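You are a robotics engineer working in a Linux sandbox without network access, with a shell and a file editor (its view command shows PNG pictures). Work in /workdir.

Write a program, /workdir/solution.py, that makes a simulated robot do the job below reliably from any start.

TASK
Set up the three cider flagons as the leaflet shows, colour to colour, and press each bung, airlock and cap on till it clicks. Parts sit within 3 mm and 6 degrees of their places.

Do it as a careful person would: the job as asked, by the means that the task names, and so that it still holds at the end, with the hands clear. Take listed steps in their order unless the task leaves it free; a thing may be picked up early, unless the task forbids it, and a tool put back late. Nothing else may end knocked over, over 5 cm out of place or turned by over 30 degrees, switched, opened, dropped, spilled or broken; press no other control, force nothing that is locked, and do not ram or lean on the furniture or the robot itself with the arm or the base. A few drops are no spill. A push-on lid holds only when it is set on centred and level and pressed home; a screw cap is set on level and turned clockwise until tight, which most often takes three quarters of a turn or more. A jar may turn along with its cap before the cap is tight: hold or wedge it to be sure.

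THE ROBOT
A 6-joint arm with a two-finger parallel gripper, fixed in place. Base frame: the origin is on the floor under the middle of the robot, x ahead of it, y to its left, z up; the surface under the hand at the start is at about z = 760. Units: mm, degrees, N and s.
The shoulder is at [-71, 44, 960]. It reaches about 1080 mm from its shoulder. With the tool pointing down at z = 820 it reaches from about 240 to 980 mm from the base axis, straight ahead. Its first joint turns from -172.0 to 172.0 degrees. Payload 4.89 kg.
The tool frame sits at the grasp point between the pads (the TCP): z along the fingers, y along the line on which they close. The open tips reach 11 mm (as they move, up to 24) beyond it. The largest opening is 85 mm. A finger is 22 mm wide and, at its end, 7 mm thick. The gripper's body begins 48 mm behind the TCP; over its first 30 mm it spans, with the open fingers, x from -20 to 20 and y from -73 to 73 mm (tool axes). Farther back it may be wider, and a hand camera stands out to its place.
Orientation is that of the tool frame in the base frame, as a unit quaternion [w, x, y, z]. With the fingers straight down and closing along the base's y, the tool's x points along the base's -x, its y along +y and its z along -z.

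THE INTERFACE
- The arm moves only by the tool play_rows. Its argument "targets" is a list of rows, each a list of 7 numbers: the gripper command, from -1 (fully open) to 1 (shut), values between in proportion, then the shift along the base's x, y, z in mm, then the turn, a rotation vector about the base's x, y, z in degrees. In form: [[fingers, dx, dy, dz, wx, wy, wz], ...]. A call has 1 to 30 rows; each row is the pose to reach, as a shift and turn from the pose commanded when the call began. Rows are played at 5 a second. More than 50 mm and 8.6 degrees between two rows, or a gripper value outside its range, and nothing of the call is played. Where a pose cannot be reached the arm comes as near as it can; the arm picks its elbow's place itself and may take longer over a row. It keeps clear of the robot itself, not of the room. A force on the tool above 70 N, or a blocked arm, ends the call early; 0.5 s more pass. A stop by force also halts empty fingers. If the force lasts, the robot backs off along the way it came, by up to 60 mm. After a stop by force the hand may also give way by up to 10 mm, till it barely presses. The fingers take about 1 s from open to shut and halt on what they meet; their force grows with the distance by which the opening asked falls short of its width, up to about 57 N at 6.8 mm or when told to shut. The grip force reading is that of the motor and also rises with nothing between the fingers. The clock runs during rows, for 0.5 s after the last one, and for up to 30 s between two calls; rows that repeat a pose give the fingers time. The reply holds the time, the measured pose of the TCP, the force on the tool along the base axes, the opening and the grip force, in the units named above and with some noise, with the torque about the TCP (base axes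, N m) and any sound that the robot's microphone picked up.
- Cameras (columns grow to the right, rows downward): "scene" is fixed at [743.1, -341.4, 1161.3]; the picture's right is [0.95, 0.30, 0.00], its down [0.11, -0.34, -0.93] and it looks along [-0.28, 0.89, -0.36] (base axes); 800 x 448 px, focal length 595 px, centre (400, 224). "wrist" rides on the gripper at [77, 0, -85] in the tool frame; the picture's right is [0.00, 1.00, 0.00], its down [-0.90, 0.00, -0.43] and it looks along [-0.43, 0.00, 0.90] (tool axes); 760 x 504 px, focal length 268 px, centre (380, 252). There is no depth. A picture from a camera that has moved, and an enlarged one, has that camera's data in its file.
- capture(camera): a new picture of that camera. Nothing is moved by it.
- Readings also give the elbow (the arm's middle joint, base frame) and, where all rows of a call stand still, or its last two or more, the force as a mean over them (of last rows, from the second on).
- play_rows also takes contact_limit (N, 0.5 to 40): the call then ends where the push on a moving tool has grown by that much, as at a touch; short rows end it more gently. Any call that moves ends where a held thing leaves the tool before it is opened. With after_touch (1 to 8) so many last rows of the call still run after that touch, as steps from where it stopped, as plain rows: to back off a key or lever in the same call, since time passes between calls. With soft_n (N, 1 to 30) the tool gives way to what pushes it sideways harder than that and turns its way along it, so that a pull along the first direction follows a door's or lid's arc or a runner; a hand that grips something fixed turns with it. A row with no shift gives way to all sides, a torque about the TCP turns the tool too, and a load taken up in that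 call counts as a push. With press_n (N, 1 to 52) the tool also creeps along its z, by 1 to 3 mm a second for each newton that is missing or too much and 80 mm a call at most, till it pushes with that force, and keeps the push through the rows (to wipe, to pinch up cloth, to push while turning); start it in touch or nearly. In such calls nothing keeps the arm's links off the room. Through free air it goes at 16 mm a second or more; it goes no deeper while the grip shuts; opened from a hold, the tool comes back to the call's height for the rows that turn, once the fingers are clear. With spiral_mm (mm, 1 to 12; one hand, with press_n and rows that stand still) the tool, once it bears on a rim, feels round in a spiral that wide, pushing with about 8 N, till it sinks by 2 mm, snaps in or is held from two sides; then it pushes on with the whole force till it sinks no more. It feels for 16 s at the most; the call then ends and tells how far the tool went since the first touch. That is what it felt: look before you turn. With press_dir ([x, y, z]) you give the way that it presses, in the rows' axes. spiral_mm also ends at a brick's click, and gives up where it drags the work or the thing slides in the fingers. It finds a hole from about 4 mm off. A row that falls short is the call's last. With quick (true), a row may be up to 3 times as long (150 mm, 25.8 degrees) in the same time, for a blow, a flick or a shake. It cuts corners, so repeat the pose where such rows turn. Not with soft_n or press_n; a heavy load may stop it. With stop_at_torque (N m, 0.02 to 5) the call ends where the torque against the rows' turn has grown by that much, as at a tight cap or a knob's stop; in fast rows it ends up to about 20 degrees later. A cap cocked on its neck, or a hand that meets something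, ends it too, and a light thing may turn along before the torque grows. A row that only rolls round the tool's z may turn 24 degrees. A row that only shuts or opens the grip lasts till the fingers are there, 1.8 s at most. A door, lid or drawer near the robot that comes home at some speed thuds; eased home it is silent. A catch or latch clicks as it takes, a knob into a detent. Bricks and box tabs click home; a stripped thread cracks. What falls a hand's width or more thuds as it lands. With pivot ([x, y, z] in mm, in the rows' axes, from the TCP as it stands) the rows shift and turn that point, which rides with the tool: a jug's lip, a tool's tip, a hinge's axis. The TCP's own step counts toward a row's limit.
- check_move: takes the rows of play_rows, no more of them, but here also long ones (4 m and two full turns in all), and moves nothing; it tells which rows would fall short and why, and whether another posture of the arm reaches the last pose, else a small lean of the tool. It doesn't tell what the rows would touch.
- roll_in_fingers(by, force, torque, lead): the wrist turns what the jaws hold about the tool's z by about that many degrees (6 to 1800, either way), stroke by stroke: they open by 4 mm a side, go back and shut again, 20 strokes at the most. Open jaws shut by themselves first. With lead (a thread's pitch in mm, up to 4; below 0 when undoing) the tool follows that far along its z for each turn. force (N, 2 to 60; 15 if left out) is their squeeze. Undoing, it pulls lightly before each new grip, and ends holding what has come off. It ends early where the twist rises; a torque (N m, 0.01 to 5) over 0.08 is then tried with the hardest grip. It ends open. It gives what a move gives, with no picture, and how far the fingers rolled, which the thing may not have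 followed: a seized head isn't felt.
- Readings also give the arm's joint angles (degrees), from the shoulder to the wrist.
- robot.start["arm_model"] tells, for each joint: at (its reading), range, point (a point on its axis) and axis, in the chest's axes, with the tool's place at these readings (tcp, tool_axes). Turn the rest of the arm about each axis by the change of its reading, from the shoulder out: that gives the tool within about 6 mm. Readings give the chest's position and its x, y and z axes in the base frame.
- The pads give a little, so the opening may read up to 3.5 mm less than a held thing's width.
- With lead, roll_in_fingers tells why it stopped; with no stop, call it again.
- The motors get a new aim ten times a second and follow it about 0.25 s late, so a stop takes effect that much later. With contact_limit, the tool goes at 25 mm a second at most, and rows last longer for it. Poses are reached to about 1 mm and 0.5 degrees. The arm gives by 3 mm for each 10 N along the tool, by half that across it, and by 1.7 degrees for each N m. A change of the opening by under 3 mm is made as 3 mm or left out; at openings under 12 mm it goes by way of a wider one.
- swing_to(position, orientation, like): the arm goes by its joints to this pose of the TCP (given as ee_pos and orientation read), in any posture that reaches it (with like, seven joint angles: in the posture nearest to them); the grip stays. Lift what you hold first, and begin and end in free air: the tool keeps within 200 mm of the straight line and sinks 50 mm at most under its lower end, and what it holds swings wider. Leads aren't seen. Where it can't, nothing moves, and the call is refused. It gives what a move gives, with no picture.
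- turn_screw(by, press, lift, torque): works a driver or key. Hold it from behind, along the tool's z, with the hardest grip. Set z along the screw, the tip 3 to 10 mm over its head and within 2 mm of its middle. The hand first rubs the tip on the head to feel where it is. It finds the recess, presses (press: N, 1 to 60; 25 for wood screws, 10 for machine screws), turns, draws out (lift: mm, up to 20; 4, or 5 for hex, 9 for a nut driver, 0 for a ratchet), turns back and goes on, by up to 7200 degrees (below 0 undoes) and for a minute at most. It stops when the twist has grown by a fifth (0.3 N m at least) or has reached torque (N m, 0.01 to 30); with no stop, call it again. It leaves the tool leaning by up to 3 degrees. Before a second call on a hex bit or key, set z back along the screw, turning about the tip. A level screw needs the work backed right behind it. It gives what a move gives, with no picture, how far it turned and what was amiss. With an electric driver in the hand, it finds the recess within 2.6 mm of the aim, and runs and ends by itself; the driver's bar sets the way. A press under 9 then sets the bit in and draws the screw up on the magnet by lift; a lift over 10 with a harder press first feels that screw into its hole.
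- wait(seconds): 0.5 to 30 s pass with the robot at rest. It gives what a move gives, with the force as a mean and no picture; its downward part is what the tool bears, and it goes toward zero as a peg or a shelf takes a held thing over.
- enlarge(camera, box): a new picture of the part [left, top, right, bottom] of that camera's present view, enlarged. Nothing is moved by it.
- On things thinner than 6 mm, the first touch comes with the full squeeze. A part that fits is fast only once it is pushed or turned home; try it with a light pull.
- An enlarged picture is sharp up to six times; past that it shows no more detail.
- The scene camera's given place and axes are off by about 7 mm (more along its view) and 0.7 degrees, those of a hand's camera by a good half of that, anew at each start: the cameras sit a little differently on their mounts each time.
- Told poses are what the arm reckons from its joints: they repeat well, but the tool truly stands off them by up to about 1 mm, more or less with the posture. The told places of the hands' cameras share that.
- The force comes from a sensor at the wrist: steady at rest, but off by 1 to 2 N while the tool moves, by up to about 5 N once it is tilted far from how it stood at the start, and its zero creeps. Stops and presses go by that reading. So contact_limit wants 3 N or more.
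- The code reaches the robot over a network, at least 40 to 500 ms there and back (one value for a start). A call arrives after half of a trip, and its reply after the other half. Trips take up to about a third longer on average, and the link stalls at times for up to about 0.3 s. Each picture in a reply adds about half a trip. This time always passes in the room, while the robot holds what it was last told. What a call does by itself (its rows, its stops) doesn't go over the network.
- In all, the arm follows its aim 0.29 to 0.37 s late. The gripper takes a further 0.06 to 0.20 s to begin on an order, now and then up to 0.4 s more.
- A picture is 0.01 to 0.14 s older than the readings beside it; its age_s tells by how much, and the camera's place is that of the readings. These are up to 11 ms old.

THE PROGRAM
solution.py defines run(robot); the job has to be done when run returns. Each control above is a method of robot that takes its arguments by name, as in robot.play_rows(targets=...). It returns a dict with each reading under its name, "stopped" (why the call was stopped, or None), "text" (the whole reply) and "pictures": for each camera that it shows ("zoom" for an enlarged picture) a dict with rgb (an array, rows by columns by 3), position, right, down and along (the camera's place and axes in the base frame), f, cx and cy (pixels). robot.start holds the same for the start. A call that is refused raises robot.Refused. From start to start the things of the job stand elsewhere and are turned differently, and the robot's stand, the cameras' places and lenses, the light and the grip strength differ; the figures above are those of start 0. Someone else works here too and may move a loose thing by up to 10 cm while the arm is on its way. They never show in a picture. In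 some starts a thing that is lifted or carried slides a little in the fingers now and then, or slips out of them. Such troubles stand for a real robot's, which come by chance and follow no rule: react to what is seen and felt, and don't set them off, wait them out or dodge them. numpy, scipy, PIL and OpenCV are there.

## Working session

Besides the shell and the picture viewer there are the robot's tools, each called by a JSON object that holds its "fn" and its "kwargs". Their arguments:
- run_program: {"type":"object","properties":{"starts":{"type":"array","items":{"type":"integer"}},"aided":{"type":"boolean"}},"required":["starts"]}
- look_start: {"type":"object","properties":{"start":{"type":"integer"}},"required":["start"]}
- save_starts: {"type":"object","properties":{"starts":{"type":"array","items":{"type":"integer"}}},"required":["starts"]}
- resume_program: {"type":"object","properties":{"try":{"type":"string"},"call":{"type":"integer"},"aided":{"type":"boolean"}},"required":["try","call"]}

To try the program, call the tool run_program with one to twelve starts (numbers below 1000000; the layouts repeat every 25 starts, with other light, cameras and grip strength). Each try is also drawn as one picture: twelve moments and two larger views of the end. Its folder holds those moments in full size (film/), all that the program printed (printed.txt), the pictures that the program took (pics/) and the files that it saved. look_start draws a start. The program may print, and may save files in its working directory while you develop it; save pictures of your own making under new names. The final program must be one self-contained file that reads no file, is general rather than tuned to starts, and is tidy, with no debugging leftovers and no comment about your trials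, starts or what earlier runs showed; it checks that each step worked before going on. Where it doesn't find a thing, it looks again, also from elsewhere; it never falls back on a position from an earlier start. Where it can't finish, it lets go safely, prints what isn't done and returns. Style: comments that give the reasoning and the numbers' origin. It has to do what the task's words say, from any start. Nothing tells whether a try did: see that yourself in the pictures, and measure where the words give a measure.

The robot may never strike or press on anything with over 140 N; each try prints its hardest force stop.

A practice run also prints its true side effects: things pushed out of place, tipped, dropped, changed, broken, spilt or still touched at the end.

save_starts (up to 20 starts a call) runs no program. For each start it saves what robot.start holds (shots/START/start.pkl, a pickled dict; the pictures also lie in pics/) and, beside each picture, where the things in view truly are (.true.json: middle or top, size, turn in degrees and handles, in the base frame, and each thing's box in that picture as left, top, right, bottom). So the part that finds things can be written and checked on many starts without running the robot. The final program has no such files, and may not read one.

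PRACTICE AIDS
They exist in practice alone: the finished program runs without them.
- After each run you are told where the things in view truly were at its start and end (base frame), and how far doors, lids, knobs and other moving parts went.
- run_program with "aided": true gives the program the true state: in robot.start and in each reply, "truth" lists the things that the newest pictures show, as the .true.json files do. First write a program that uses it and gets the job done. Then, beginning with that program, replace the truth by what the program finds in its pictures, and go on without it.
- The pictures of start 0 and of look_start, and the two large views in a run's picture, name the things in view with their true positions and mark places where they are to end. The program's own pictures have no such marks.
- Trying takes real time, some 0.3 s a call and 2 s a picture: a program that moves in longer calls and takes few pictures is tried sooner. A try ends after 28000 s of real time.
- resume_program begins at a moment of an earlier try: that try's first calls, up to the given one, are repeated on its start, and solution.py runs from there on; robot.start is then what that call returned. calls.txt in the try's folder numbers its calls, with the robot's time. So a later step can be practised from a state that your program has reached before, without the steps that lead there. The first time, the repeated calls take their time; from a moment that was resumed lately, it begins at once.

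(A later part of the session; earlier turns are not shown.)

```bash
cd /workdir; ls -la . src; cat src/a_base.py
```

```text
.:
total 184
drwxr-xr-x  8 agent agent  4096 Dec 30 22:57 .
drwxr-xr-x 22 root  root   4096 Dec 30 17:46 ..
-rw-r--r--  1 agent agent  2117 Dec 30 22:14 dev.py
-rw-r--r--  1 agent agent  3236 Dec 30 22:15 dims.py
-rw-r--r--  1 agent agent 82939 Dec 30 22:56 found.pkl
-rw-r--r--  1 agent agent  1349 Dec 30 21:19 m1.py
-rw-r--r--  1 agent agent  1916 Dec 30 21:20 m2.py
-rw-r--r--  1 agent agent  1656 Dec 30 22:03 m3.py
-rw-r--r--  1 agent agent  1343 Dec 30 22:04 m4.py
-rw-r--r--  1 agent agent   533 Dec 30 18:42 mont.py
-rw-r--r--  1 agent agent   176 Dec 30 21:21 mount0.npy
drwxr-xr-x  2 agent agent  4096 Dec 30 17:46 pics
drwxr-xr-x 33 agent agent  4096 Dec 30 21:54 runs
drwxr-xr-x 27 agent agent  4096 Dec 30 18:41 shots
-rw-r--r--  1 agent agent 12187 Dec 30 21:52 solution.py
drwxr-xr-x  2 agent agent  4096 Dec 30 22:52 src
drwxr-xr-x  3 agent agent  4096 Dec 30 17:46 start0
-rw-r--r--  1 agent agent  1263 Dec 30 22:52 t.py
-rw-r--r--  1 agent agent  1574 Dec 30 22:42 t2.py
-rw-r--r--  1 agent agent   492 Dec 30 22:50 t3.py
-rw-r--r--  1 agent agent  1787 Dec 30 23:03 t4.py
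-rw-r--r--  1 agent agent  1246 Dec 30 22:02 tools.py
drwxr-xr-x  2 agent agent  4096 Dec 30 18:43 v

src:
total 96
drwxr-xr-x 2 agent agent  4096 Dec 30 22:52 .
drwxr-xr-x 8 agent agent  4096 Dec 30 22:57 ..
-rw-r--r-- 1 agent agent  9978 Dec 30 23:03 a_base.py
-rw-r--r-- 1 agent agent  6656 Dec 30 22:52 b_shapes.py
-rw-r--r-- 1 agent agent 13435 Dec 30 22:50 c_see.py
-rw-r--r-- 1 agent agent 12863 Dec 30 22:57 d_find.py
-rw-r--r-- 1 agent agent   929 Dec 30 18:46 e1.py
-rw-r--r-- 1 agent agent  1634 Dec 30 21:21 e2.py
-rw-r--r-- 1 agent agent  2630 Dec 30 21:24 e3.py
-rw-r--r-- 1 agent agent  2355 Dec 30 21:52 e4.py
-rw-r--r-- 1 agent agent 14433 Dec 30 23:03 e_plan.py
-rw-r--r-- 1 agent agent  3001 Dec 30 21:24 xlib.py
from copy import copy
from functools import cache
from itertools import combinations, permutations, product, takewhile
from typing import NamedTuple

import cv2
import numpy as np
from scipy import ndimage
from scipy.spatial import ConvexHull
from scipy.spatial.transform import Rotation

# ------------------------------------------------------------------------------------------
# Small geometry. Lengths are mm, angles degrees, forces N. A pose is a pair (point, axes).
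# ------------------------------------------------------------------------------------------

UP = np.array([0.0, 0.0, 1.0])


class Trouble(Exception):
    """A step did not work; the message says what was seen or felt."""


def unit(v):
    return np.asarray(v, float) / np.linalg.norm(v)


def turn(rotvec):
    return Rotation.from_rotvec(np.asarray(rotvec, float), degrees=True).as_matrix()


def rotvec(matrix):
    return Rotation.from_matrix(matrix).as_rotvec(degrees=True)


def heading(degrees):
    return np.array([np.cos(np.radians(degrees)), np.sin(np.radians(degrees)), 0.0])


def heading_of(v):
    return np.degrees(np.arctan2(v[1], v[0]))


def wrap(degrees):
    return (degrees + 180.0) % 360.0 - 180.0


def angle_between(a, b):
    return np.degrees(np.arctan2(np.linalg.norm(np.cross(a, b)), np.dot(a, b)))


def axes_about(axis):
    """Right-handed axes (as columns) whose third is the given direction."""
    first = unit(np.cross(axis, UP if abs(axis[2]) < 0.9 else [0.0, 1.0, 0.0]))
    return np.column_stack([first, np.cross(axis, first), axis])


def shortest_turn(a, b):
    """The least rotation that takes direction a to direction b."""
    normal = np.cross(a, b)
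    if np.linalg.norm(normal) < 1e-9:
        normal = axes_about(a)[:, 0]
    return turn(unit(normal) * angle_between(a, b))


def tool_down(yaw, lean=0.0):
    """Tool axes with the fingers down and the camera looking toward the heading `yaw`.
    A positive lean tips the hand toward that heading, which raises the camera."""
    return turn(UP * yaw) @ np.diag([-1.0, 1.0, -1.0]) @ turn([0.0, lean, 0.0])


def between(a, b, share):
    """The pose that share of the straight way from pose a to pose b."""
    return a[0] + share * (b[0] - a[0]), turn(share * rotvec(b[1] @ a[1].T)) @ a[1]


def shifted(pose, by):
    return pose[0] + by, pose[1]


def compose(outer, inner):
    return outer[0] + outer[1] @ inner[0], outer[1] @ inner[1]


def inverse(pose):
    return -pose[1].T @ pose[0], pose[1].T


# ------------------------------------------------------------------------------------------
# The arm
# ------------------------------------------------------------------------------------------

FULL_GAP = 85.0


def tip_reach(gap):
    """How far the fingertips stand out beyond the TCP: each finger swings on a 57 mm link,
    which gives the 11 mm (open) to 24 mm (nearly shut) of the gripper's description."""
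    return 24.4 - 57.0 + np.sqrt(57.0 ** 2 - (gap / 2 - 5.4) ** 2)


class Kinematics:
    """Closed-form kinematics from robot.start["arm_model"], for planning only. All motion stays
    in the posture of the start (elbow up, wrist not flipped), so no singular pose is crossed."""

    def __init__(self, start):
        model = start["arm_model"]
        real = [0, 1, 3, 4, 5, 6]                      # the model's third joint is a dummy
        points = np.array(model["point"])[real] + start["chest position"]
        side = np.array(model["axis"][1])
        in_plane = points - np.outer((points - points[0]) @ side, side)
        self.base = points[0]
        self.upper = np.linalg.norm(in_plane[2] - in_plane[1])
        self.fore = np.linalg.norm(in_plane[3] - in_plane[2])
        self.side_shoulder, self.side_fore, _, self.side_wrist = (points[1:5] - points[0]) @ side
        along, out = np.array(model["axis"][6]), -np.array(model["axis"][5])
        self.wrist = (points[5] - points[4]) @ out
        self.hand = (np.add(model["tcp"], start["chest position"]) - points[4]) @ along
        self.limits = np.array(model["range"])[real]
        # Stay 4 degrees inside the stops, 12 short of the stretched elbow and 18 from the
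        # wrist's singular poses: near these, small steps of the tool need large ones of the joints.
        self.limits += [4.0, -4.0]
        self.limits[2, 0] = max(self.limits[2, 0], 12.0)
        self.limits[4] = [18.0, 162.0]

    def joints(self, pose, slack=0.0):
        """The six joint angles for a tool pose, or None where it is out of reach."""
        point, axes = pose
        along = axes[:, 2]
        centre = point - self.hand * along - self.base
        radius = np.hypot(centre[0], centre[1])
        if radius < self.side_wrist + 60:
            return None
        q1 = wrap(heading_of(centre) - np.degrees(np.arcsin(self.side_wrist / radius)))
        ahead = heading(q1)
        side = np.array([-ahead[1], ahead[0], 0.0])
        out = np.cross(along, side)
        q5 = np.degrees(np.arctan2(np.linalg.norm(out), along @ side))
        out /= np.linalg.norm(out) + 1e-12
        wrist = centre - self.wrist * out
        r, z = wrist @ ahead, wrist[2]
        cosine = (r * r + z * z - self.upper ** 2 - self.fore ** 2) / (2 * self.upper * self.fore)
        if abs(cosine) > 1:
            return None
        bend = np.arccos(cosine)
        q2 = np.degrees(np.arctan2(r, z) - np.arctan2(self.fore * np.sin(bend),
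                                                      self.upper + self.fore * cosine))
        q3 = np.degrees(bend)
        q4 = q2 + q3 + np.degrees(np.arctan2(out[2], out @ ahead))
        q6 = np.degrees(np.arctan2(axes[:, 0] @ np.cross(out, along), -axes[:, 0] @ out))
        q = np.array([q1, q2, q3, q4, q5, q6])
        inside = np.all(q >= self.limits[:, 0] - slack) and np.all(q <= self.limits[:, 1] + slack)
        return q if inside else None

    def _chain(self, q):
        s, c = np.sin(np.radians(q)), np.cos(np.radians(q))
        ahead, side = np.array([c[0], s[0], 0.0]), np.array([-s[0], c[0], 0.0])
        fore, rise = np.radians(q[1] + q[2]), np.radians(q[3] - q[1] - q[2])
        elbow = self.base + self.upper * (s[1] * ahead + c[1] * UP)
        wrist = elbow + self.fore * (np.sin(fore) * ahead + np.cos(fore) * UP)
        out = np.cos(rise) * ahead + np.sin(rise) * UP
        along = c[4] * side - s[4] * np.cross(out, side)
        centre = wrist + self.side_wrist * side + self.wrist * out
        x = -c[5] * out + s[5] * np.cross(out, along)
        pose = centre + self.hand * along, np.column_stack([x, np.cross(along, x), along])
        return pose, side, elbow, wrist, out, centre

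    def pose(self, q):
        return self._chain(q)[0]

    def balls(self, q):
        """The arm behind the gripper as balls (centres, radii), after the housings' outlines."""
        pose, side, elbow, wrist, out, centre = self._chain(q)
        along, bend = pose[1][:, 2], wrist + self.side_wrist * side
        links = [(self.base + self.side_shoulder * side, elbow + self.side_shoulder * side, 62, 7),
                 (elbow - 10 * side, elbow + (self.side_shoulder + 25) * side, 68, 4),
                 (elbow + self.side_fore * side, wrist + self.side_fore * side, 48, 10),
                 (wrist - 25 * side, bend, 50, 5),
                 (bend - 30 * out, centre, 50, 5),
                 (centre - 30 * along, centre + 80 * along, 48, 5)]
        centres = np.vstack([np.linspace(a, b, n) for a, b, _, n in links])
        return centres, np.concatenate([np.full(n, float(r)) for _, _, r, n in links])


class Arm:
    """Absolute moves on top of play_rows, which counts from the pose last commanded."""

    def __init__(self, robot):
        self.robot = robot
        self.kinematics = Kinematics(robot.start)
        self.reading = robot.start
        self.aim = self.pose
        self.opening = FULL_GAP
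        self.heard = []

    @property
    def pose(self):
        w, x, y, z = self.reading["orientation"]
        return np.array(self.reading["ee_pos"], float), Rotation.from_quat([x, y, z, w]).as_matrix()

    @property
    def gap(self):
        return self.reading["finger_gap"]

    @property
    def force(self):
        return np.array(self.reading.get("mean force") or self.reading["force"], float)

    def _take(self, reading):
        self.reading = reading
        self.heard += [line[6:].strip() for line in reading["text"].splitlines()
                       if line.startswith("heard:")]

    def follow(self, poses, step=45.0, rest=0, **options):
        """Goes straight from pose to pose, `step` mm and 8 degrees a row at most, and stands
        still for `rest` rows. Returns why it was stopped, or None."""
        rows, last = [], self.aim
        for pose in poses:
            count = int(np.ceil(max(np.linalg.norm(pose[0] - last[0]) / step,
                                    np.linalg.norm(rotvec(pose[1] @ last[1].T)) / 8.0, 1e-6)))
            rows += [between(last, pose, (i + 1) / count) for i in range(count)]
            last = pose
        rows += [last] * rest
        fingers = float(np.clip(1 - 2 * self.opening / FULL_GAP, -1, 1))
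        while rows:
            # 20 rows keep a call's turn under 180 degrees; the still rows stay with the last call.
            count = 20 if len(rows) > 20 + rest else len(rows)
            part, rows = rows[:count], rows[count:]
            targets = [[fingers, *(p - self.aim[0]).tolist(), *rotvec(r @ self.aim[1].T).tolist()]
                       for p, r in part]
            self._take(self.robot.play_rows(targets=targets, **options))
            if self.reading["stopped"]:
                self.aim = self.pose                   # a stop makes the pose reached the aim
                return self.reading["stopped"]
            self.aim = part[-1]
        return None

    def rest(self, rows=3):
        return self.follow([], rest=rows)

    def open_to(self, opening):
        self.opening = float(np.clip(opening, 0, FULL_GAP))
        self.rest(3)
```

```bash
cd /workdir; cat src/b_shapes.py src/c_see.py
```

```text
# ------------------------------------------------------------------------------------------
# Shapes. Each thing is a few convex pieces with a paint. The same pieces are matched to the
# pictures and used to keep the hand clear. The sizes were measured in enlarged pictures.
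# ------------------------------------------------------------------------------------------

COLOURS = ("red", "yellow", "blue")
KINDS = ("flagon", "bung", "airlock", "cap")           # in the leaflet's order

# Turned parts, as (paint, [(height above the lower end, radius), ...]); "own" is the set's colour.
PROFILES = {
    "flagon": [("stone", [(0, 38), (4, 42), (73, 42)]),
               ("own", [(73, 42), (85, 42), (91.3, 39), (115, 17)]),
               ("own", [(115, 17), (135, 17)])],
    "bung": [("own", [(0, 8.5), (2, 10), (13, 10)]),
             ("own", [(13, 15.5), (26, 15.5)])],
    "airlock": [("own", [(0, 3), (3, 4.5), (22, 4.5)]),
                ("own", [(22, 10), (27, 16), (34, 16)]),
                ("white", [(34, 16), (70, 16)])],               # the clear cup looks pale
    "cap": [("own", [(0, 20), (12, 20), (13, 19)])],
}
LENGTH = {kind: pieces[-1][1][-1][0] for kind, pieces in PROFILES.items()}
RADIUS = {kind: max(r for _, rings in pieces for _, r in rings) for kind, pieces in PROFILES.items()}

# The tray's own axes: x along the wells, y away from the ledge with the colour labels.
TRAY_TOP, WELL_FLOOR, WELL_RADIUS, WELL_PITCH = 20.0, 6.0, 43.0, 108.0


class Piece:
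    def __init__(self, paint, points):
        self.paint = paint
        self.points = np.array(points, float)
        self.hull = ConvexHull(self.points)
        self.faces = np.unique(self.hull.equations.round(4), axis=0)

    def entry(self, origin, rays):
        """At what multiple of each ray it enters the piece; inf for a miss."""
        room = -origin @ self.faces[:, :3].T - self.faces[:, 3]
        rate = rays @ self.faces[:, :3].T + 1e-9
        crossing = room / rate
        enter = np.where(rate < 0, crossing, 0.0).max(axis=1)
        leave = np.where(rate > 0, crossing, np.inf).min(axis=1)
        return np.where(enter < leave, enter, np.inf)

    def skin(self, spacing):
        """Points all over the surface, about `spacing` apart, with all corners among them."""
        points = []
        for a, b, c in self.points[self.hull.simplices]:
            n = int(2 * max(np.linalg.norm(e) for e in (b - a, c - b, a - c)) / spacing) + 1
            i, j = np.triu_indices(n + 1)
            points.append(a + np.outer(i, b - a) / n + np.outer(n - j, c - a) / n)
        points = np.vstack(points)
        _, first = np.unique(np.round(points / spacing), axis=0, return_index=True)
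        return np.vstack([self.points[self.hull.vertices], points[first]])


def turned(paint, rings, at=(0.0, 0.0), sides=36):
    rim = np.array([heading(360 * i / sides) for i in range(sides)])
    return Piece(paint, np.vstack([r * rim + [*at, s] for s, r in rings]))


def block(paint, xs, ys, zs):
    return Piece(paint, [(x, y, z) for x in xs for y in ys for z in zs])


SHAPES = {kind: [turned(*piece) for piece in pieces] for kind, pieces in PROFILES.items()}
SHAPES["tray"] = [block("wood", (-165, 165), (-58, 58), (0, TRAY_TOP)),
                  block("wood", (-165, 165), (-80, -58), (0, 6))]
SHAPES["stand"] = [block("wood", (-21, 21), (-80, 80), (0, 7))] + [
    turned("wood", [(7, 13), (30, 13)], at=(0, y), sides=16) for y in (-55, 0, 55)]
# The leaflet is a board that leans back on a strut; its origin is the middle of its foot line.
SHAPES["leaflet"] = [Piece("white", [(x, y, z) for x in (-210, 210)
                                     for y, z in ((0, 6), (3, 0), (152, 265), (156, 263))]),
                     Piece("strut", [(x, y, z) for x in (-210, 210)
                                     for y, z in ((3, 0), (156, 263), (193, 0))])]
SHAPES["label"] = [block("own", (-34, 34), (-8.5, 8.5), (0, 0.2))]


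@cache
def hand_shape(gap):
    """The gripper in the tool's axes, after its description and its pictures."""
    half, tip = gap / 2, tip_reach(gap)
    pieces = []
    for side in (-1, 1):
        outlines = [(11, [(half, tip), (half + 7, tip), (half, tip - 7), (half + 7, tip - 7)]),
                    (11, [(half, tip - 6.5), (half + 14.5, tip - 6.5),
                          (half, tip - 37.5), (half + 14.5, tip - 37.5)]),
                    (14, [(half + 2, tip - 30), (half + 16, tip - 30), (half + 31, tip - 43),
                          (half + 31, tip - 56), (half + 1, tip - 50)]),
                    (20, [(half + 1, tip - 38), (half + 14, tip - 38), (half + 31, tip - 50),
                          (70, -73), (70, -95), (8, -95)])]
        pieces += [Piece("hand", [(x, side * y, z) for x in (-width, width) for y, z in outline])
                   for width, outline in outlines]
    return pieces + [block("hand", (-20, 20), (-30, 30), (-80, -48)),           # palm
                     turned("hand", [(-165, 39), (-78, 39)], sides=12),         # body
                     block("hand", (-53, -31), (-14, 14), (-122, -83)),         # cable box
                     block("camera", (30, 97), (-15, 15), (-125, -84))]         # camera on its bracket


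# How freely a thing may move in a fit: the spread of its shifts (mm) and turns (degrees).
STANDING = np.array([30.0, 30.0, 0.0, 0.0, 0.0, 10.0])
LOOSE = np.array([20.0, 20.0, 6.0, 10.0, 10.0, 10.0])


class Thing:
    """A shape at a pose. A part's point is the middle of its lower end, its third axis points
    to its upper end, and a flagon's first axis points through the middle of its label."""

    def __init__(self, kind, colour, pose, pieces=None):
        self.kind, self.colour, self.pose = kind, colour, pose
        self.pieces = pieces or SHAPES[kind]
        self.freedom = STANDING
        corners = np.vstack([piece.points for piece in self.pieces])
        self.local_middle = (corners.min(axis=0) + corners.max(axis=0)) / 2
        self.size = np.linalg.norm(corners - self.local_middle, axis=1).max()

    def __str__(self):
        return f"{self.colour} {self.kind}" if self.colour else self.kind

    @property
    def axis(self):
        return self.pose[1][:, 2]

    @property
    def middle(self):
        return self.world(self.local_middle)

    def at(self, pose):
        other = copy(self)
        other.pose = pose
        return other

    def world(self, local):
        return self.pose[0] + np.asarray(local, float) @ self.pose[1].T

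    def local(self, world):
        return (world - self.pose[0]) @ self.pose[1]

    def paint(self, piece):
        return self.colour if piece.paint == "own" else piece.paint


# ------------------------------------------------------------------------------------------
# Pictures
# ------------------------------------------------------------------------------------------


def ramp(x, low, high):
    return np.clip((x - low) / (high - low), 0.0, 1.0)


def log_colour(rgb):
    """Logarithms turn shading and colour cast into mere offsets; the 4 damps noise in the dark."""
    return np.log(np.asarray(rgb, np.float32) + 4.0)


def greenish(logs):
    red, green, blue = np.moveaxis(logs, -1, 0)
    return (green - red > 0.08) & (green > blue) & (green > np.log(44.0))


# How surely a pixel has each paint, from a = log(red/green), b = log(blue/green) and the log of
# its brightness, all counted from the green mat's. Each ramp lies between what the paint shows
# under glare and what the nearest other paint shows. Typical (a, b, brightness): red (1.1, 0, 0.6),
# yellow (0.4, -0.9, 0.9), blue (-0.2, 0.5, 0.4), wood (0.5, -0.4, 0.3), white (0.2, 0.2, 0.7).
PAINTS = {
    "red": lambda a, b, v: np.minimum(ramp(a, 0.4, 0.7), ramp(a + b, 0.4, 0.7)),
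    "yellow": lambda a, b, v: np.minimum(ramp(0.5 * v - 2 * a - b, -0.12, 0.15), ramp(a, 0.1, 0.3))
    * ramp(-b, 0.15, 0.35),
    "blue": lambda a, b, v: np.minimum(ramp(b - a, 0.2, 0.5), ramp(b, 0.15, 0.35)),
    "wood": lambda a, b, v: np.minimum(ramp(a - b, 0.2, 0.55), ramp(a + b, 0.65, 0.45)),
    "white": lambda a, b, v: ramp(v, 0.05, 0.35) * ramp(np.hypot(a - 0.2, b - 0.17), 0.24, 0.12),
    "mat": lambda a, b, v: ramp(np.hypot(a, b), 0.22, 0.1) * ramp(v, 0.5, 0.35) * ramp(v, -1.3, -0.9),
}


class Camera:
    """What all pictures of one camera share: the mat's colour, and how far the camera truly
    sits off its told place (a shift and a turn in its own axes)."""

    def __init__(self):
        self.mount = np.zeros(6)
        self.mat = None

    def learn_mat(self, pictures):
        logs = np.vstack([log_colour(rgb)[::3, ::3].reshape(-1, 3) for rgb in pictures])
        logs = logs[greenish(logs)]
        if len(logs) < 300:
            raise Trouble("the green work mat is not in view")
        self.mat = np.median(logs, axis=0)


class View:
    def __init__(self, picture, camera, hand=None):
        self.camera, self.hand = camera, hand
        self.rgb = np.asarray(picture["rgb"], np.uint8)
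        self.told = (np.array(picture["position"], float),
                     np.column_stack([picture["right"], picture["down"], picture["along"]]))
        self.f, self.centre = picture["f"], np.array([picture["cx"], picture["cy"]], float)
        self.size = np.array(self.rgb.shape[1::-1])
        self.maps = {}

    @property
    def pose(self):
        return compose(self.told, (self.camera.mount[:3], turn(self.camera.mount[3:])))

    def project(self, points):
        origin, axes = self.pose
        seen = (np.asarray(points) - origin) @ axes
        depth = seen[..., 2]
        return self.centre + self.f * seen[..., :2] / np.maximum(depth, 1.0)[..., None], depth

    def rays(self, pixels):
        """Directions through pixels, scaled to a depth of 1."""
        flat = (np.asarray(pixels, float) - self.centre) / self.f
        return np.concatenate([flat, np.ones_like(flat[..., :1])], axis=-1) @ self.pose[1].T

    def on_level(self, pixels, z):
        origin, rays = self.pose[0], self.rays(pixels)
        return origin + rays * ((z - origin[2]) / rays[..., 2:])

    def map(self, name):
        """One paint's share in each pixel, or "clear": where the hand does not hide the room."""
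        if name not in self.maps:
            if name == "clear":
                self.maps[name] = self._clear_of_hand()
            else:
                logs = log_colour(cv2.GaussianBlur(self.rgb, (0, 0), 0.6)) - self.camera.mat
                red, green, blue = np.moveaxis(logs, -1, 0)
                share = PAINTS[name](red - green, blue - green, logs.max(axis=-1))
                self.maps[name] = share.astype(np.float32)
        return self.maps[name]

    def _clear_of_hand(self):
        step = 4
        pixels = step * (np.moveaxis(np.indices(self.size // step).T, 2, 2) + 0.5)
        hidden = np.zeros(pixels.shape[:2], bool)
        if self.hand:
            origin = self.hand.local(self.pose[0])
            rays = self.rays(pixels.reshape(-1, 2)) @ self.hand.pose[1]
            for piece in self.hand.pieces:
                if piece.paint == "hand":
                    hidden |= np.isfinite(piece.entry(origin, rays)).reshape(hidden.shape)
        # A rim of 0.6 degrees allows for the camera's mount.
        hidden = ndimage.binary_dilation(hidden, iterations=int(self.f * 0.01 / step) + 1)
        return cv2.resize(np.float32(~hidden), self.size, interpolation=cv2.INTER_NEAREST)

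    def sample(self, image, pixels):
        """The image (or the map of that name) between its pixels; 0 outside it."""
        image = self.map(image) if isinstance(image, str) else image
        grid = np.float32(pixels - 0.5).reshape(-1, 2)
        width = 1000
        padded = np.resize(grid, (len(grid) // width + 1, width, 2))
        values = cv2.remap(image, padded, None, cv2.INTER_LINEAR)
        return values.reshape(-1, *image.shape[2:])[:len(grid)].reshape(pixels.shape[:-1] + image.shape[2:])

    def hidden(self, points, things):
        """Which points lie behind one of the things, by more than a millimetre."""
        origin = self.pose[0]
        lengths = np.linalg.norm(points - origin, axis=1)
        return self.first_hit((points - origin) / lengths[:, None], things) < lengths - 1.0

    def first_hit(self, directions, things, paint=None):
        """How far along each unit direction the first piece (of that paint) is met."""
        origin, distance = self.pose[0], np.full(len(directions), np.inf)
        for thing in things:
            near = np.linalg.norm(np.cross(directions, thing.middle - origin), axis=1) < thing.size
            for piece in thing.pieces if near.any() else ():
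                if paint in (None, thing.paint(piece)):
                    met = piece.entry(thing.local(origin), directions[near] @ thing.pose[1])
                    distance[near] = np.minimum(distance[near], met)
        return distance


def outline(view, thing, others=(), count=48):
    """Where the thing's paints should end in a view, one entry to a paint and piece:
    (paint, points in the room, their pixels, outward normals, mm to a pixel)."""
    found = []
    for piece in thing.pieces:
        paint, corners = thing.paint(piece), thing.world(piece.points)
        pixels, depth = view.project(corners)
        if paint not in PAINTS or depth.min() < 20:
            continue
        order = cv2.convexHull(np.float32(pixels), returnPoints=False)[:, 0]
        order = np.append(order, order[0])
        sides = np.diff(pixels[order], axis=0)
        lengths = np.linalg.norm(sides, axis=1)
        run = np.append(0.0, np.cumsum(lengths))
        number = int(np.clip(run[-1] / 2, 8, count))
        marks = (np.arange(number) + 0.5) * run[-1] / number
        side = np.searchsorted(run, marks) - 1
        share = ((marks - run[side]) / lengths[side])[:, None]
        points = (1 - share) * corners[order[side]] + share * corners[order[side + 1]]
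        normals = sides[side, ::-1] * [1, -1] / lengths[side, None]
        pixels, depth = view.project(points)
        scale = depth / view.f
        # No edge shows where something stands in front, or where the same paint goes on behind.
        beside = view.rays(pixels + normals * np.maximum(1.5, 0.8 / scale)[:, None])
        beside /= np.linalg.norm(beside, axis=1, keepdims=True)
        company = [thing, *others]
        keep = (view.sample("clear", pixels) > 0.99) & np.isinf(view.first_hit(beside, company, paint))
        keep &= view.first_hit(beside, company) > np.linalg.norm(points - view.pose[0], axis=1) - 6.0
        if keep.any():
            found.append((paint, points[keep], pixels[keep], normals[keep], scale[keep]))
    return found


def find_edges(view, paint, pixels, normals, reach, fade):
    """How many pixels along each normal the paint ends, within `reach` pixels, and where such an
    end was found at all. Gloss mirrors the room near an outline, so the paint may fade `fade`
    pixels early; the edge itself is where the colour changes most."""
    step = max(0.8, reach / 10)
    half, back = int(np.ceil(reach / step)), int(fade / step)
    offsets = step * np.arange(-half - 3 - back, half + 4)
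    line = pixels[:, None] + offsets[:, None] * normals[:, None]
    share, colours = view.sample(paint, line), view.sample(view.rgb, line).astype(float)

    def windows(values, length):
        return np.lib.stride_tricks.sliding_window_view(values, length, axis=1)

    inside = windows(share, back + 2).max(axis=2)[:, :2 * half + 1]
    outside = windows(share[:, back + 5:], 2).mean(axis=2)
    logs = windows(log_colour(colours[:, back:]), 7)
    change = logs @ np.array([0.2, 0.4, 0.4, 0, -0.4, -0.4, -0.2])
    change = np.linalg.norm(change - 0.6 * change.mean(axis=2, keepdims=True), axis=2)
    strength = change * inside * (1 - 0.8 * outside)
    strength *= windows(view.sample("clear", line[:, back:]), 7).min(axis=2) > 0.99
    offsets = offsets[back + 3:-3]
    best = np.argmax(strength * (1 - 0.4 * np.abs(offsets) / reach), axis=1)
    rows = np.arange(len(best))
    # The blur mixes the two colours evenly about the true edge, which places it between pixels.
    colours = colours[rows[:, None], back + best[:, None] + np.arange(7)]
    inner, outer = colours[:, :1], colours[:, -1:]
    mix = np.sum((colours - outer) * (inner - outer), axis=2) / (np.sum((inner - outer) ** 2, axis=2) + 1)
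    offset = offsets[best] + step * (np.clip(mix, 0, 1).sum(axis=1) - 3.5)
    return offset, (strength[rows, best] > 0.08) & ((inside - outside)[rows, best] > 0.25)


def fade_of(thing):
    """How far inside its outline a thing's colour shows for sure: glaze mirrors more than plastic."""
    return 5.0 if thing.kind == "flagon" else 2.0


# The spread of the hand camera's mount, as described (mm, degrees), and of the table's level.
MOUNT_AND_LEVEL = np.array([4.0, 4.0, 4.0, 0.4, 0.4, 0.4, 20.0])


def fit(things, views, others=(), reaches=(8, 5, 3, 2, 1.5), calibrate=False, axes=np.eye(3)):
    """Moves things, within their freedom along `axes`, till their outlines lie on the edges in
    the views; these are sought within each of the `reaches` (mm) in turn. With `calibrate` the
    camera's mount and the table's level are found as well. Returns the share of each thing's
    visible outline that was matched."""
    camera, size = views[0].camera, 6 * len(things) + 7
    spread = np.concatenate([thing.freedom for thing in things] + [MOUNT_AND_LEVEL * calibrate])
    moved = np.zeros(size)                             # so far, in units of the spread
    moved[-7:-1] = camera.mount / MOUNT_AND_LEVEL[:6] * calibrate
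    for reach in reaches:
        rows, errors, sigmas = [np.zeros((0, size))], [[]], [[]]
        matched, total = np.zeros(len(things)), np.full(len(things), 4.0)
        for view, (index, thing) in product(views, enumerate(things)):
            origin, eye = view.pose
            rest = [other for other in (*things, *others) if other is not thing]
            for paint, points, pixels, normals, scale in outline(view, thing, rest):
                offset, ok = find_edges(view, paint, pixels, normals, max(reach / scale.mean(), 1.5),
                                        fade_of(thing) / scale.mean())
                sigma = np.maximum(0.35 * scale, 0.3)  # a third of a pixel, or the shapes' own error
                matched[index] += np.sum(ok & (np.abs(offset) * scale < 3 * sigma))
                total[index] += len(ok)
                # The way in which each point has to move to shift its edge by 1 mm.
                slope = -np.sum(normals * (pixels - view.centre), axis=1) / view.f
                way = np.column_stack([normals, slope]) @ eye.T
                row = np.zeros((len(ok), size))
                row[:, 6 * index:6 * index + 6] = np.hstack(
                    [way @ axes, np.radians(np.cross(points - thing.middle, way)) @ axes])
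                row[:, -7:] = np.hstack(
                    [-way @ eye, -np.radians(np.cross(points - origin, way)) @ eye, way[:, 2:]])
                rows.append(row[ok])
                errors.append((offset * scale)[ok])
                sigmas.append(sigma[ok])
        rows, errors, sigmas = np.vstack(rows) * spread, np.concatenate(errors), np.concatenate(sigmas)
        step = np.zeros(size)
        for width in (reach, reach / 2, reach / 4, reach / 8):       # ever stricter with outliers
            misfit = (errors - rows @ step) / np.maximum(width, 2 * sigmas)
            # Neighbouring edge points err alike: eight of them count as one.
            weighted = rows.T / (8 * sigmas ** 2 * (1 + misfit ** 2) ** 2)
            step = np.linalg.solve(weighted @ rows + np.eye(size), weighted @ errors - moved)
        moved += step
        step *= spread
        camera.mount += step[-7:-1]
        for index, thing in enumerate(things):
            shift, spin = step[6 * index:6 * index + 6].reshape(2, 3) @ axes.T
            pivot, spin = thing.middle, turn(spin)
            thing.pose = (pivot + spin @ (thing.pose[0] - pivot) + shift + UP * step[-1],
                          spin @ thing.pose[1])
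    return matched / total
```

```bash
cd /workdir; cat src/d_find.py
```

```text
# ------------------------------------------------------------------------------------------
# Finding things
# ------------------------------------------------------------------------------------------

TABLE_GUESS = 745.0      # a little under the "about 760" of the description; measured once seen


class Plan:
    """A square grid over the table, on which the views are laid as if seen from above."""

    def __init__(self, middle, half, cell):
        self.cell, self.count = cell, 2 * int(half / cell) + 1
        self.corner = np.array(middle[:2]) - cell * (self.count // 2)

    def place(self, rows, columns, z):
        x, y = self.corner[0] + self.cell * columns, self.corner[1] + self.cell * rows
        return np.stack([x, y, np.broadcast_to(z, np.shape(x))], axis=-1)

    def points(self, z):
        return self.place(*np.indices((self.count, self.count)), z)

    def cells(self, points):
        """(column, row) of each point, unrounded."""
        return (points[..., :2] - self.corner) / self.cell

    def paint(self, views, paint, z, without=()):
        """The paint's mean share at the level z, over the views in which each cell is seen."""
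        points, share, seen = self.points(z), 0.0, 0.3
        for view in views:
            pixels, depth = view.project(points)
            clear = view.sample(view.map("clear") * ~silhouettes(view, without), pixels) * (depth > 0)
            share, seen = share + clear * view.sample(paint, pixels), seen + clear
        return np.float32(share / seen)

    def best_place(self, patches, yaws):
        """Where a pattern of patches (map, weight, x range, y range) fits best: score, x, y, yaw."""
        middle, best = self.count // 2, (-np.inf,)
        for yaw in yaws:
            spin = cv2.getRotationMatrix2D((middle, middle), float(yaw), 1.0)
            score = 0.0
            for image, weight, xs, ys in patches:
                box = [max(1, round((high - low) / self.cell)) for low, high in (xs, ys)]
                shift = [[0, 0, np.mean(xs) / self.cell], [0, 0, np.mean(ys) / self.cell]]
                score = score + weight * cv2.blur(cv2.warpAffine(image, spin - shift, image.shape), box)
            row, column = np.unravel_index(np.argmax(score), score.shape)
            if score[row, column] > best[0]:
                column_row = cv2.invertAffineTransform(spin) @ [column, row, 1]
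                best = (score[row, column], *(self.corner + self.cell * column_row), yaw)
        return best


def silhouettes(view, things, rim=2):
    """The pixels that the things cover, with a rim of so many more."""
    mask = np.zeros(view.rgb.shape[:2], np.uint8)
    for thing in things:
        for piece in thing.pieces:
            pixels, depth = view.project(thing.world(piece.points))
            if depth.max() > 20:
                corners = np.int32(np.clip(pixels[depth > 20], -3e4, 3e4))
                cv2.fillConvexPoly(mask, cv2.convexHull(corners), 1)
    return cv2.dilate(mask, np.ones((2 * rim + 1, 2 * rim + 1), np.uint8)) > 0


def frame_of(x0, x1, y0, y1, gap, width):
    """Four strips that frame a rectangle."""
    near, far = gap, gap + width
    return [((x0, x1), (y0 - far, y0 - near)), ((x0, x1), (y1 + near, y1 + far)),
            ((x0 - far, x0 - near), (y0, y1)), ((x1 + near, x1 + far), (y0, y1))]


def mat_outline(mask):
    """The convex outline of the largest patch of a mask, filled: the mat and all that is on it."""
    count, patches, stats, _ = cv2.connectedComponentsWithStats(
        cv2.morphologyEx(np.uint8(mask), cv2.MORPH_OPEN, np.ones((3, 3), np.uint8)))
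    if count < 2:
        raise Trouble("the green work mat is not in view")
    largest = patches == 1 + np.argmax(stats[1:, cv2.CC_STAT_AREA])
    filled = np.zeros(mask.shape, np.uint8)
    return cv2.fillConvexPoly(filled, cv2.convexHull(cv2.findNonZero(np.uint8(largest))), 1) > 0


def places_to_search(view):
    """From the scene picture: the spot with most coloured things, then spots all over the mat."""
    mat = mat_outline(view.map("mat") > 0.5)
    coloured = mat & (np.max([view.map(colour) for colour in COLOURS], axis=0) > 0.8)
    places = []
    for mask in (coloured, mat):
        points = view.on_level(np.argwhere(mask)[:, ::-1], TABLE_GUESS + 15)
        points = points[np.hypot(points[:, 0], points[:, 1]) < 1200]         # the arm's reach
        if mask is coloured and len(points):
            places.append(np.median(points, axis=0))
        for point in points[::97] if mask is mat else ():
            if all(np.linalg.norm(point - place) > 300 for place in places):
                places.append(point)
    return places


def find_tray(views, near):
    """A wooden slab with three coloured labels along one edge. Returns it and them, or None."""
    plan, found = Plan(near, 600, 5), []
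    for level in TABLE_GUESS + np.array([0, -30, 30]):
        wood = plan.paint(views, "wood", level + 15)
        coloured = sum(plan.paint(views, colour, level + 6) for colour in COLOURS)
        patches = [(wood, 1.0, (-160, 160), (-55, 55))]
        patches += [(wood, -0.25, *strip) for strip in frame_of(-165, 165, -80, 58, 8, 15)]
        patches += [(coloured, 0.4, (x - 30, x + 30), (-78, -62)) for x in WELL_PITCH * np.arange(-1, 2)]
        found.append((*plan.best_place(patches, range(0, 360, 3)), level))
    score, x, y, yaw, level = max(found)
    if score < 1.1:                                    # a bare board scores 1 at the most
        return None
    tray, labels = Thing("tray", None, (np.array([x, y, level]), turn(UP * yaw))), []
    for x in WELL_PITCH * np.arange(-1, 2):
        spots = tray.world([(x + dx, -70 + dy, 6) for dx in range(-30, 31, 6) for dy in (-6, 0, 6)])
        shares = [sum(view.sample(c, view.project(spots)[0]).mean() for view in views) for c in COLOURS]
        labels.append((shares, (tray.world([x, -70, 6]), tray.pose[1])))
    order = max(permutations(range(3)), key=lambda o: sum(l[0][i] for l, i in zip(labels, o)))
    return [tray] + [Thing("label", COLOURS[i], pose) for (_, pose), i in zip(labels, order)]


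def find_stand(views, tray, others):
    """The small wooden stand for the airlocks, which is only in the way."""
    level = tray.pose[0][2]
    plan = Plan(tray.pose[0], 420, 4)
    wood = plan.paint(views, "wood", level + 8, without=[tray, *others])
    patches = [(wood, 1.0, (-20, 20), (-78, 78))]
    patches += [(wood, -0.4, *strip) for strip in frame_of(-22, 22, -80, 80, 8, 12)]
    score, x, y, yaw = plan.best_place(patches, range(0, 180, 3))
    return Thing("stand", None, (np.array([x, y, level]), turn(UP * yaw))) if score > 0.4 else None


def find_leaflet(views, tray):
    """The white board that faces the tray from behind, by its foot line on the mat."""
    level = tray.pose[0][2]
    plan = Plan(tray.pose[0], 480, 5)
    white, mat = plan.paint(views, "white", level + 3), plan.paint(views, "mat", level + 3)
    far = np.float32(np.linalg.norm(plan.points(level) - tray.pose[0], axis=2) / 1000)
    patches = [(white, 1.0, (-205, 205), (0, 20)), (mat, 0.6, (-205, 205), (-20, 0)),
               (mat, -1.0, (-205, 205), (5, 60)), (far, -1.0, (0, 5), (0, 5)),
               (white, -0.3, (-230, -210), (0, 20)), (white, -0.3, (210, 230), (0, 20))]
    score, x, y, yaw = plan.best_place(patches, heading_of(tray.pose[1][:, 0]) + np.arange(-45, 46, 2))
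    return Thing("leaflet", None, (np.array([x, y, level]), turn(UP * yaw))) if score > 0.4 else None


# The height along each part of the middle of its colour.
COLOUR_MIDDLE = {"flagon": 95.0, "bung": 16.0, "airlock": 26.0, "cap": 6.5}


def resting_ways(kind):
    """The ways in which a part can rest: (axis, height of its colour's middle, handicap).
    The unusual ways have a handicap, so that they win only where they clearly fit better."""
    middle, airlock = COLOUR_MIDDLE[kind], kind == "airlock"
    ways = [(UP, middle, 0.0)]
    if kind == "flagon":
        return ways
    if kind != "cap":                                  # a cap's outline is the same either way up
        ways.append((-UP, LENGTH[kind] - middle, 0.03 if airlock else 0.08))
    step = 20 if airlock else 45
    return ways + [(heading(a), RADIUS[kind], 0.0 if airlock else 0.1) for a in range(0, 360, step)]


def support(thing, views, others, shifts=np.zeros((1, 3))):
    """How well the views bear the thing out, from 0 to 1, for each shift: its paints should be
    there just inside its outline and gone just outside."""
    agreed, count = np.zeros(len(shifts)), 8.0
    for view in views:
        moves = view.project(thing.middle + shifts)[0] - view.project(thing.middle)[0]
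        for paint, _, pixels, normals, scale in outline(view, thing, others, count=24):
            spots = pixels + moves[:, None]
            rim, inside, outside = (
                view.sample(paint, spots + side * normals * np.maximum(mm / scale, least)[:, None])
                for side, mm, least in ((-1, 1.0, 0.6), (-1, fade_of(thing), 1.5), (1, 2.0, 1.5)))
            agreed += np.sum(np.maximum(rim, inside) * (1 - outside), axis=1)
            count += len(pixels)
    return agreed / count


def settle(part, ground):
    """A part that stands about upright and about on the ground does so exactly. That leaves a
    fit only its place to find. Airlocks rest in too many ways for this."""
    spot = part.world(UP * COLOUR_MIDDLE[part.kind]) * [1, 1, 0]
    spot[2] = ground.depth(spot, 0)
    part.freedom = LOOSE
    if part.kind != "airlock" and angle_between(part.axis, UP) < 15 and abs(spot[2] - part.pose[0][2]) < 9:
        part.pose = spot, shortest_turn(part.axis, UP) @ part.pose[1]
        part.freedom = STANDING * [1, 1, 1, 1, 1, 0]
    return part


def find_parts(colour, kinds, views, table, others):
    """The parts of those kinds in one colour, as far as they are seen: {kind: thing}.
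    Every spot where the views agree on the colour is tried with every kind in every way."""
    large, plan, level = "flagon" in kinds, table.coarse, table.level
    ground = table.relief([thing for thing in others if thing.kind in ("tray", "stand")], clutter=False)
    known = [thing for thing in others if thing.kind == "leaflet" or thing.colour == colour]
    share = np.max([plan.paint(views, colour, level + z, without=known)
                    for z in ((95,) if large else (14, 26, 40))], axis=0)
    share = cv2.GaussianBlur(share, (0, 0), (20 if large else 6) / plan.cell) * table.on_mat
    peaks = np.argwhere((share > 0.1) & (share == ndimage.maximum_filter(share, 7)))
    peaks = sorted(peaks, key=lambda peak: -share[tuple(peak)])[:3 + 2 * len(kinds)]
    span = np.arange(-9, 10, 3) * (2 if large else 1)
    shifts = np.array([(x, y, z) for x in span for y in span for z in (0, 6, 13, 20)], float)

    def doubt(thing, shifts=np.zeros((1, 3))):
        """A part can neither float nor lie inside the wood; 4 mm are allowed for error."""
        corners = thing.world(np.vstack([piece.points[::3] for piece in thing.pieces]))
        sunk = ground.depth(corners + shifts[:, None], 0).max(axis=1)
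        return np.clip(0.02 * (np.where(sunk < 0, -sunk, sunk / 3) - 4), 0, 0.2)

    choices = {}
    for kind in kinds:
        tried = []
        for peak in peaks:
            guesses = []
            for axis, height, handicap in resting_ways(kind):
                point = plan.place(*peak, level + height) - COLOUR_MIDDLE[kind] * axis
                thing = Thing(kind, colour, (point, axes_about(axis)))
                scores = support(thing, views, others, shifts) - doubt(thing, shifts) - handicap
                guesses.append((scores.max(), handicap, shifted(thing.pose, shifts[scores.argmax()])))
            tried += sorted(guesses, key=lambda guess: -guess[0])[:2]
        choices[kind] = [(0.3, None)]                  # under this score a part counts as not seen
        for _, handicap, pose in sorted(tried, key=lambda guess: -guess[0])[:7]:
            thing = Thing(kind, colour, pose)
            thing.freedom = LOOSE * (1 if kind == "airlock" else np.array([1, 1, 1, 0.3, 0.3, 1]))
            fit([thing], views, others, reaches=(6, 4, 3, 2))
            score = support(thing, views, others)[0] - doubt(thing)[0] - handicap
            choices[kind].append((score, settle(thing, ground)))

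    def worth(choice):
        spots = [thing.world(UP * COLOUR_MIDDLE[thing.kind]) for _, thing in choice if thing]
        apart = all(np.linalg.norm(a - b) > 20 for a, b in combinations(spots, 2))
        return sum(score for score, _ in choice) if apart else -np.inf

    best = max(product(*choices.values()), key=worth)
    if DEBUG: DEBUG.append([(t.kind,round(s,2),sorted([round(s2,2) for s2,t2 in choices[t.kind] if t2 and np.linalg.norm(t2.middle-t.middle)>15])[-1:]) for s,t in best if t])
    return {thing.kind: thing for _, thing in best if thing}
```

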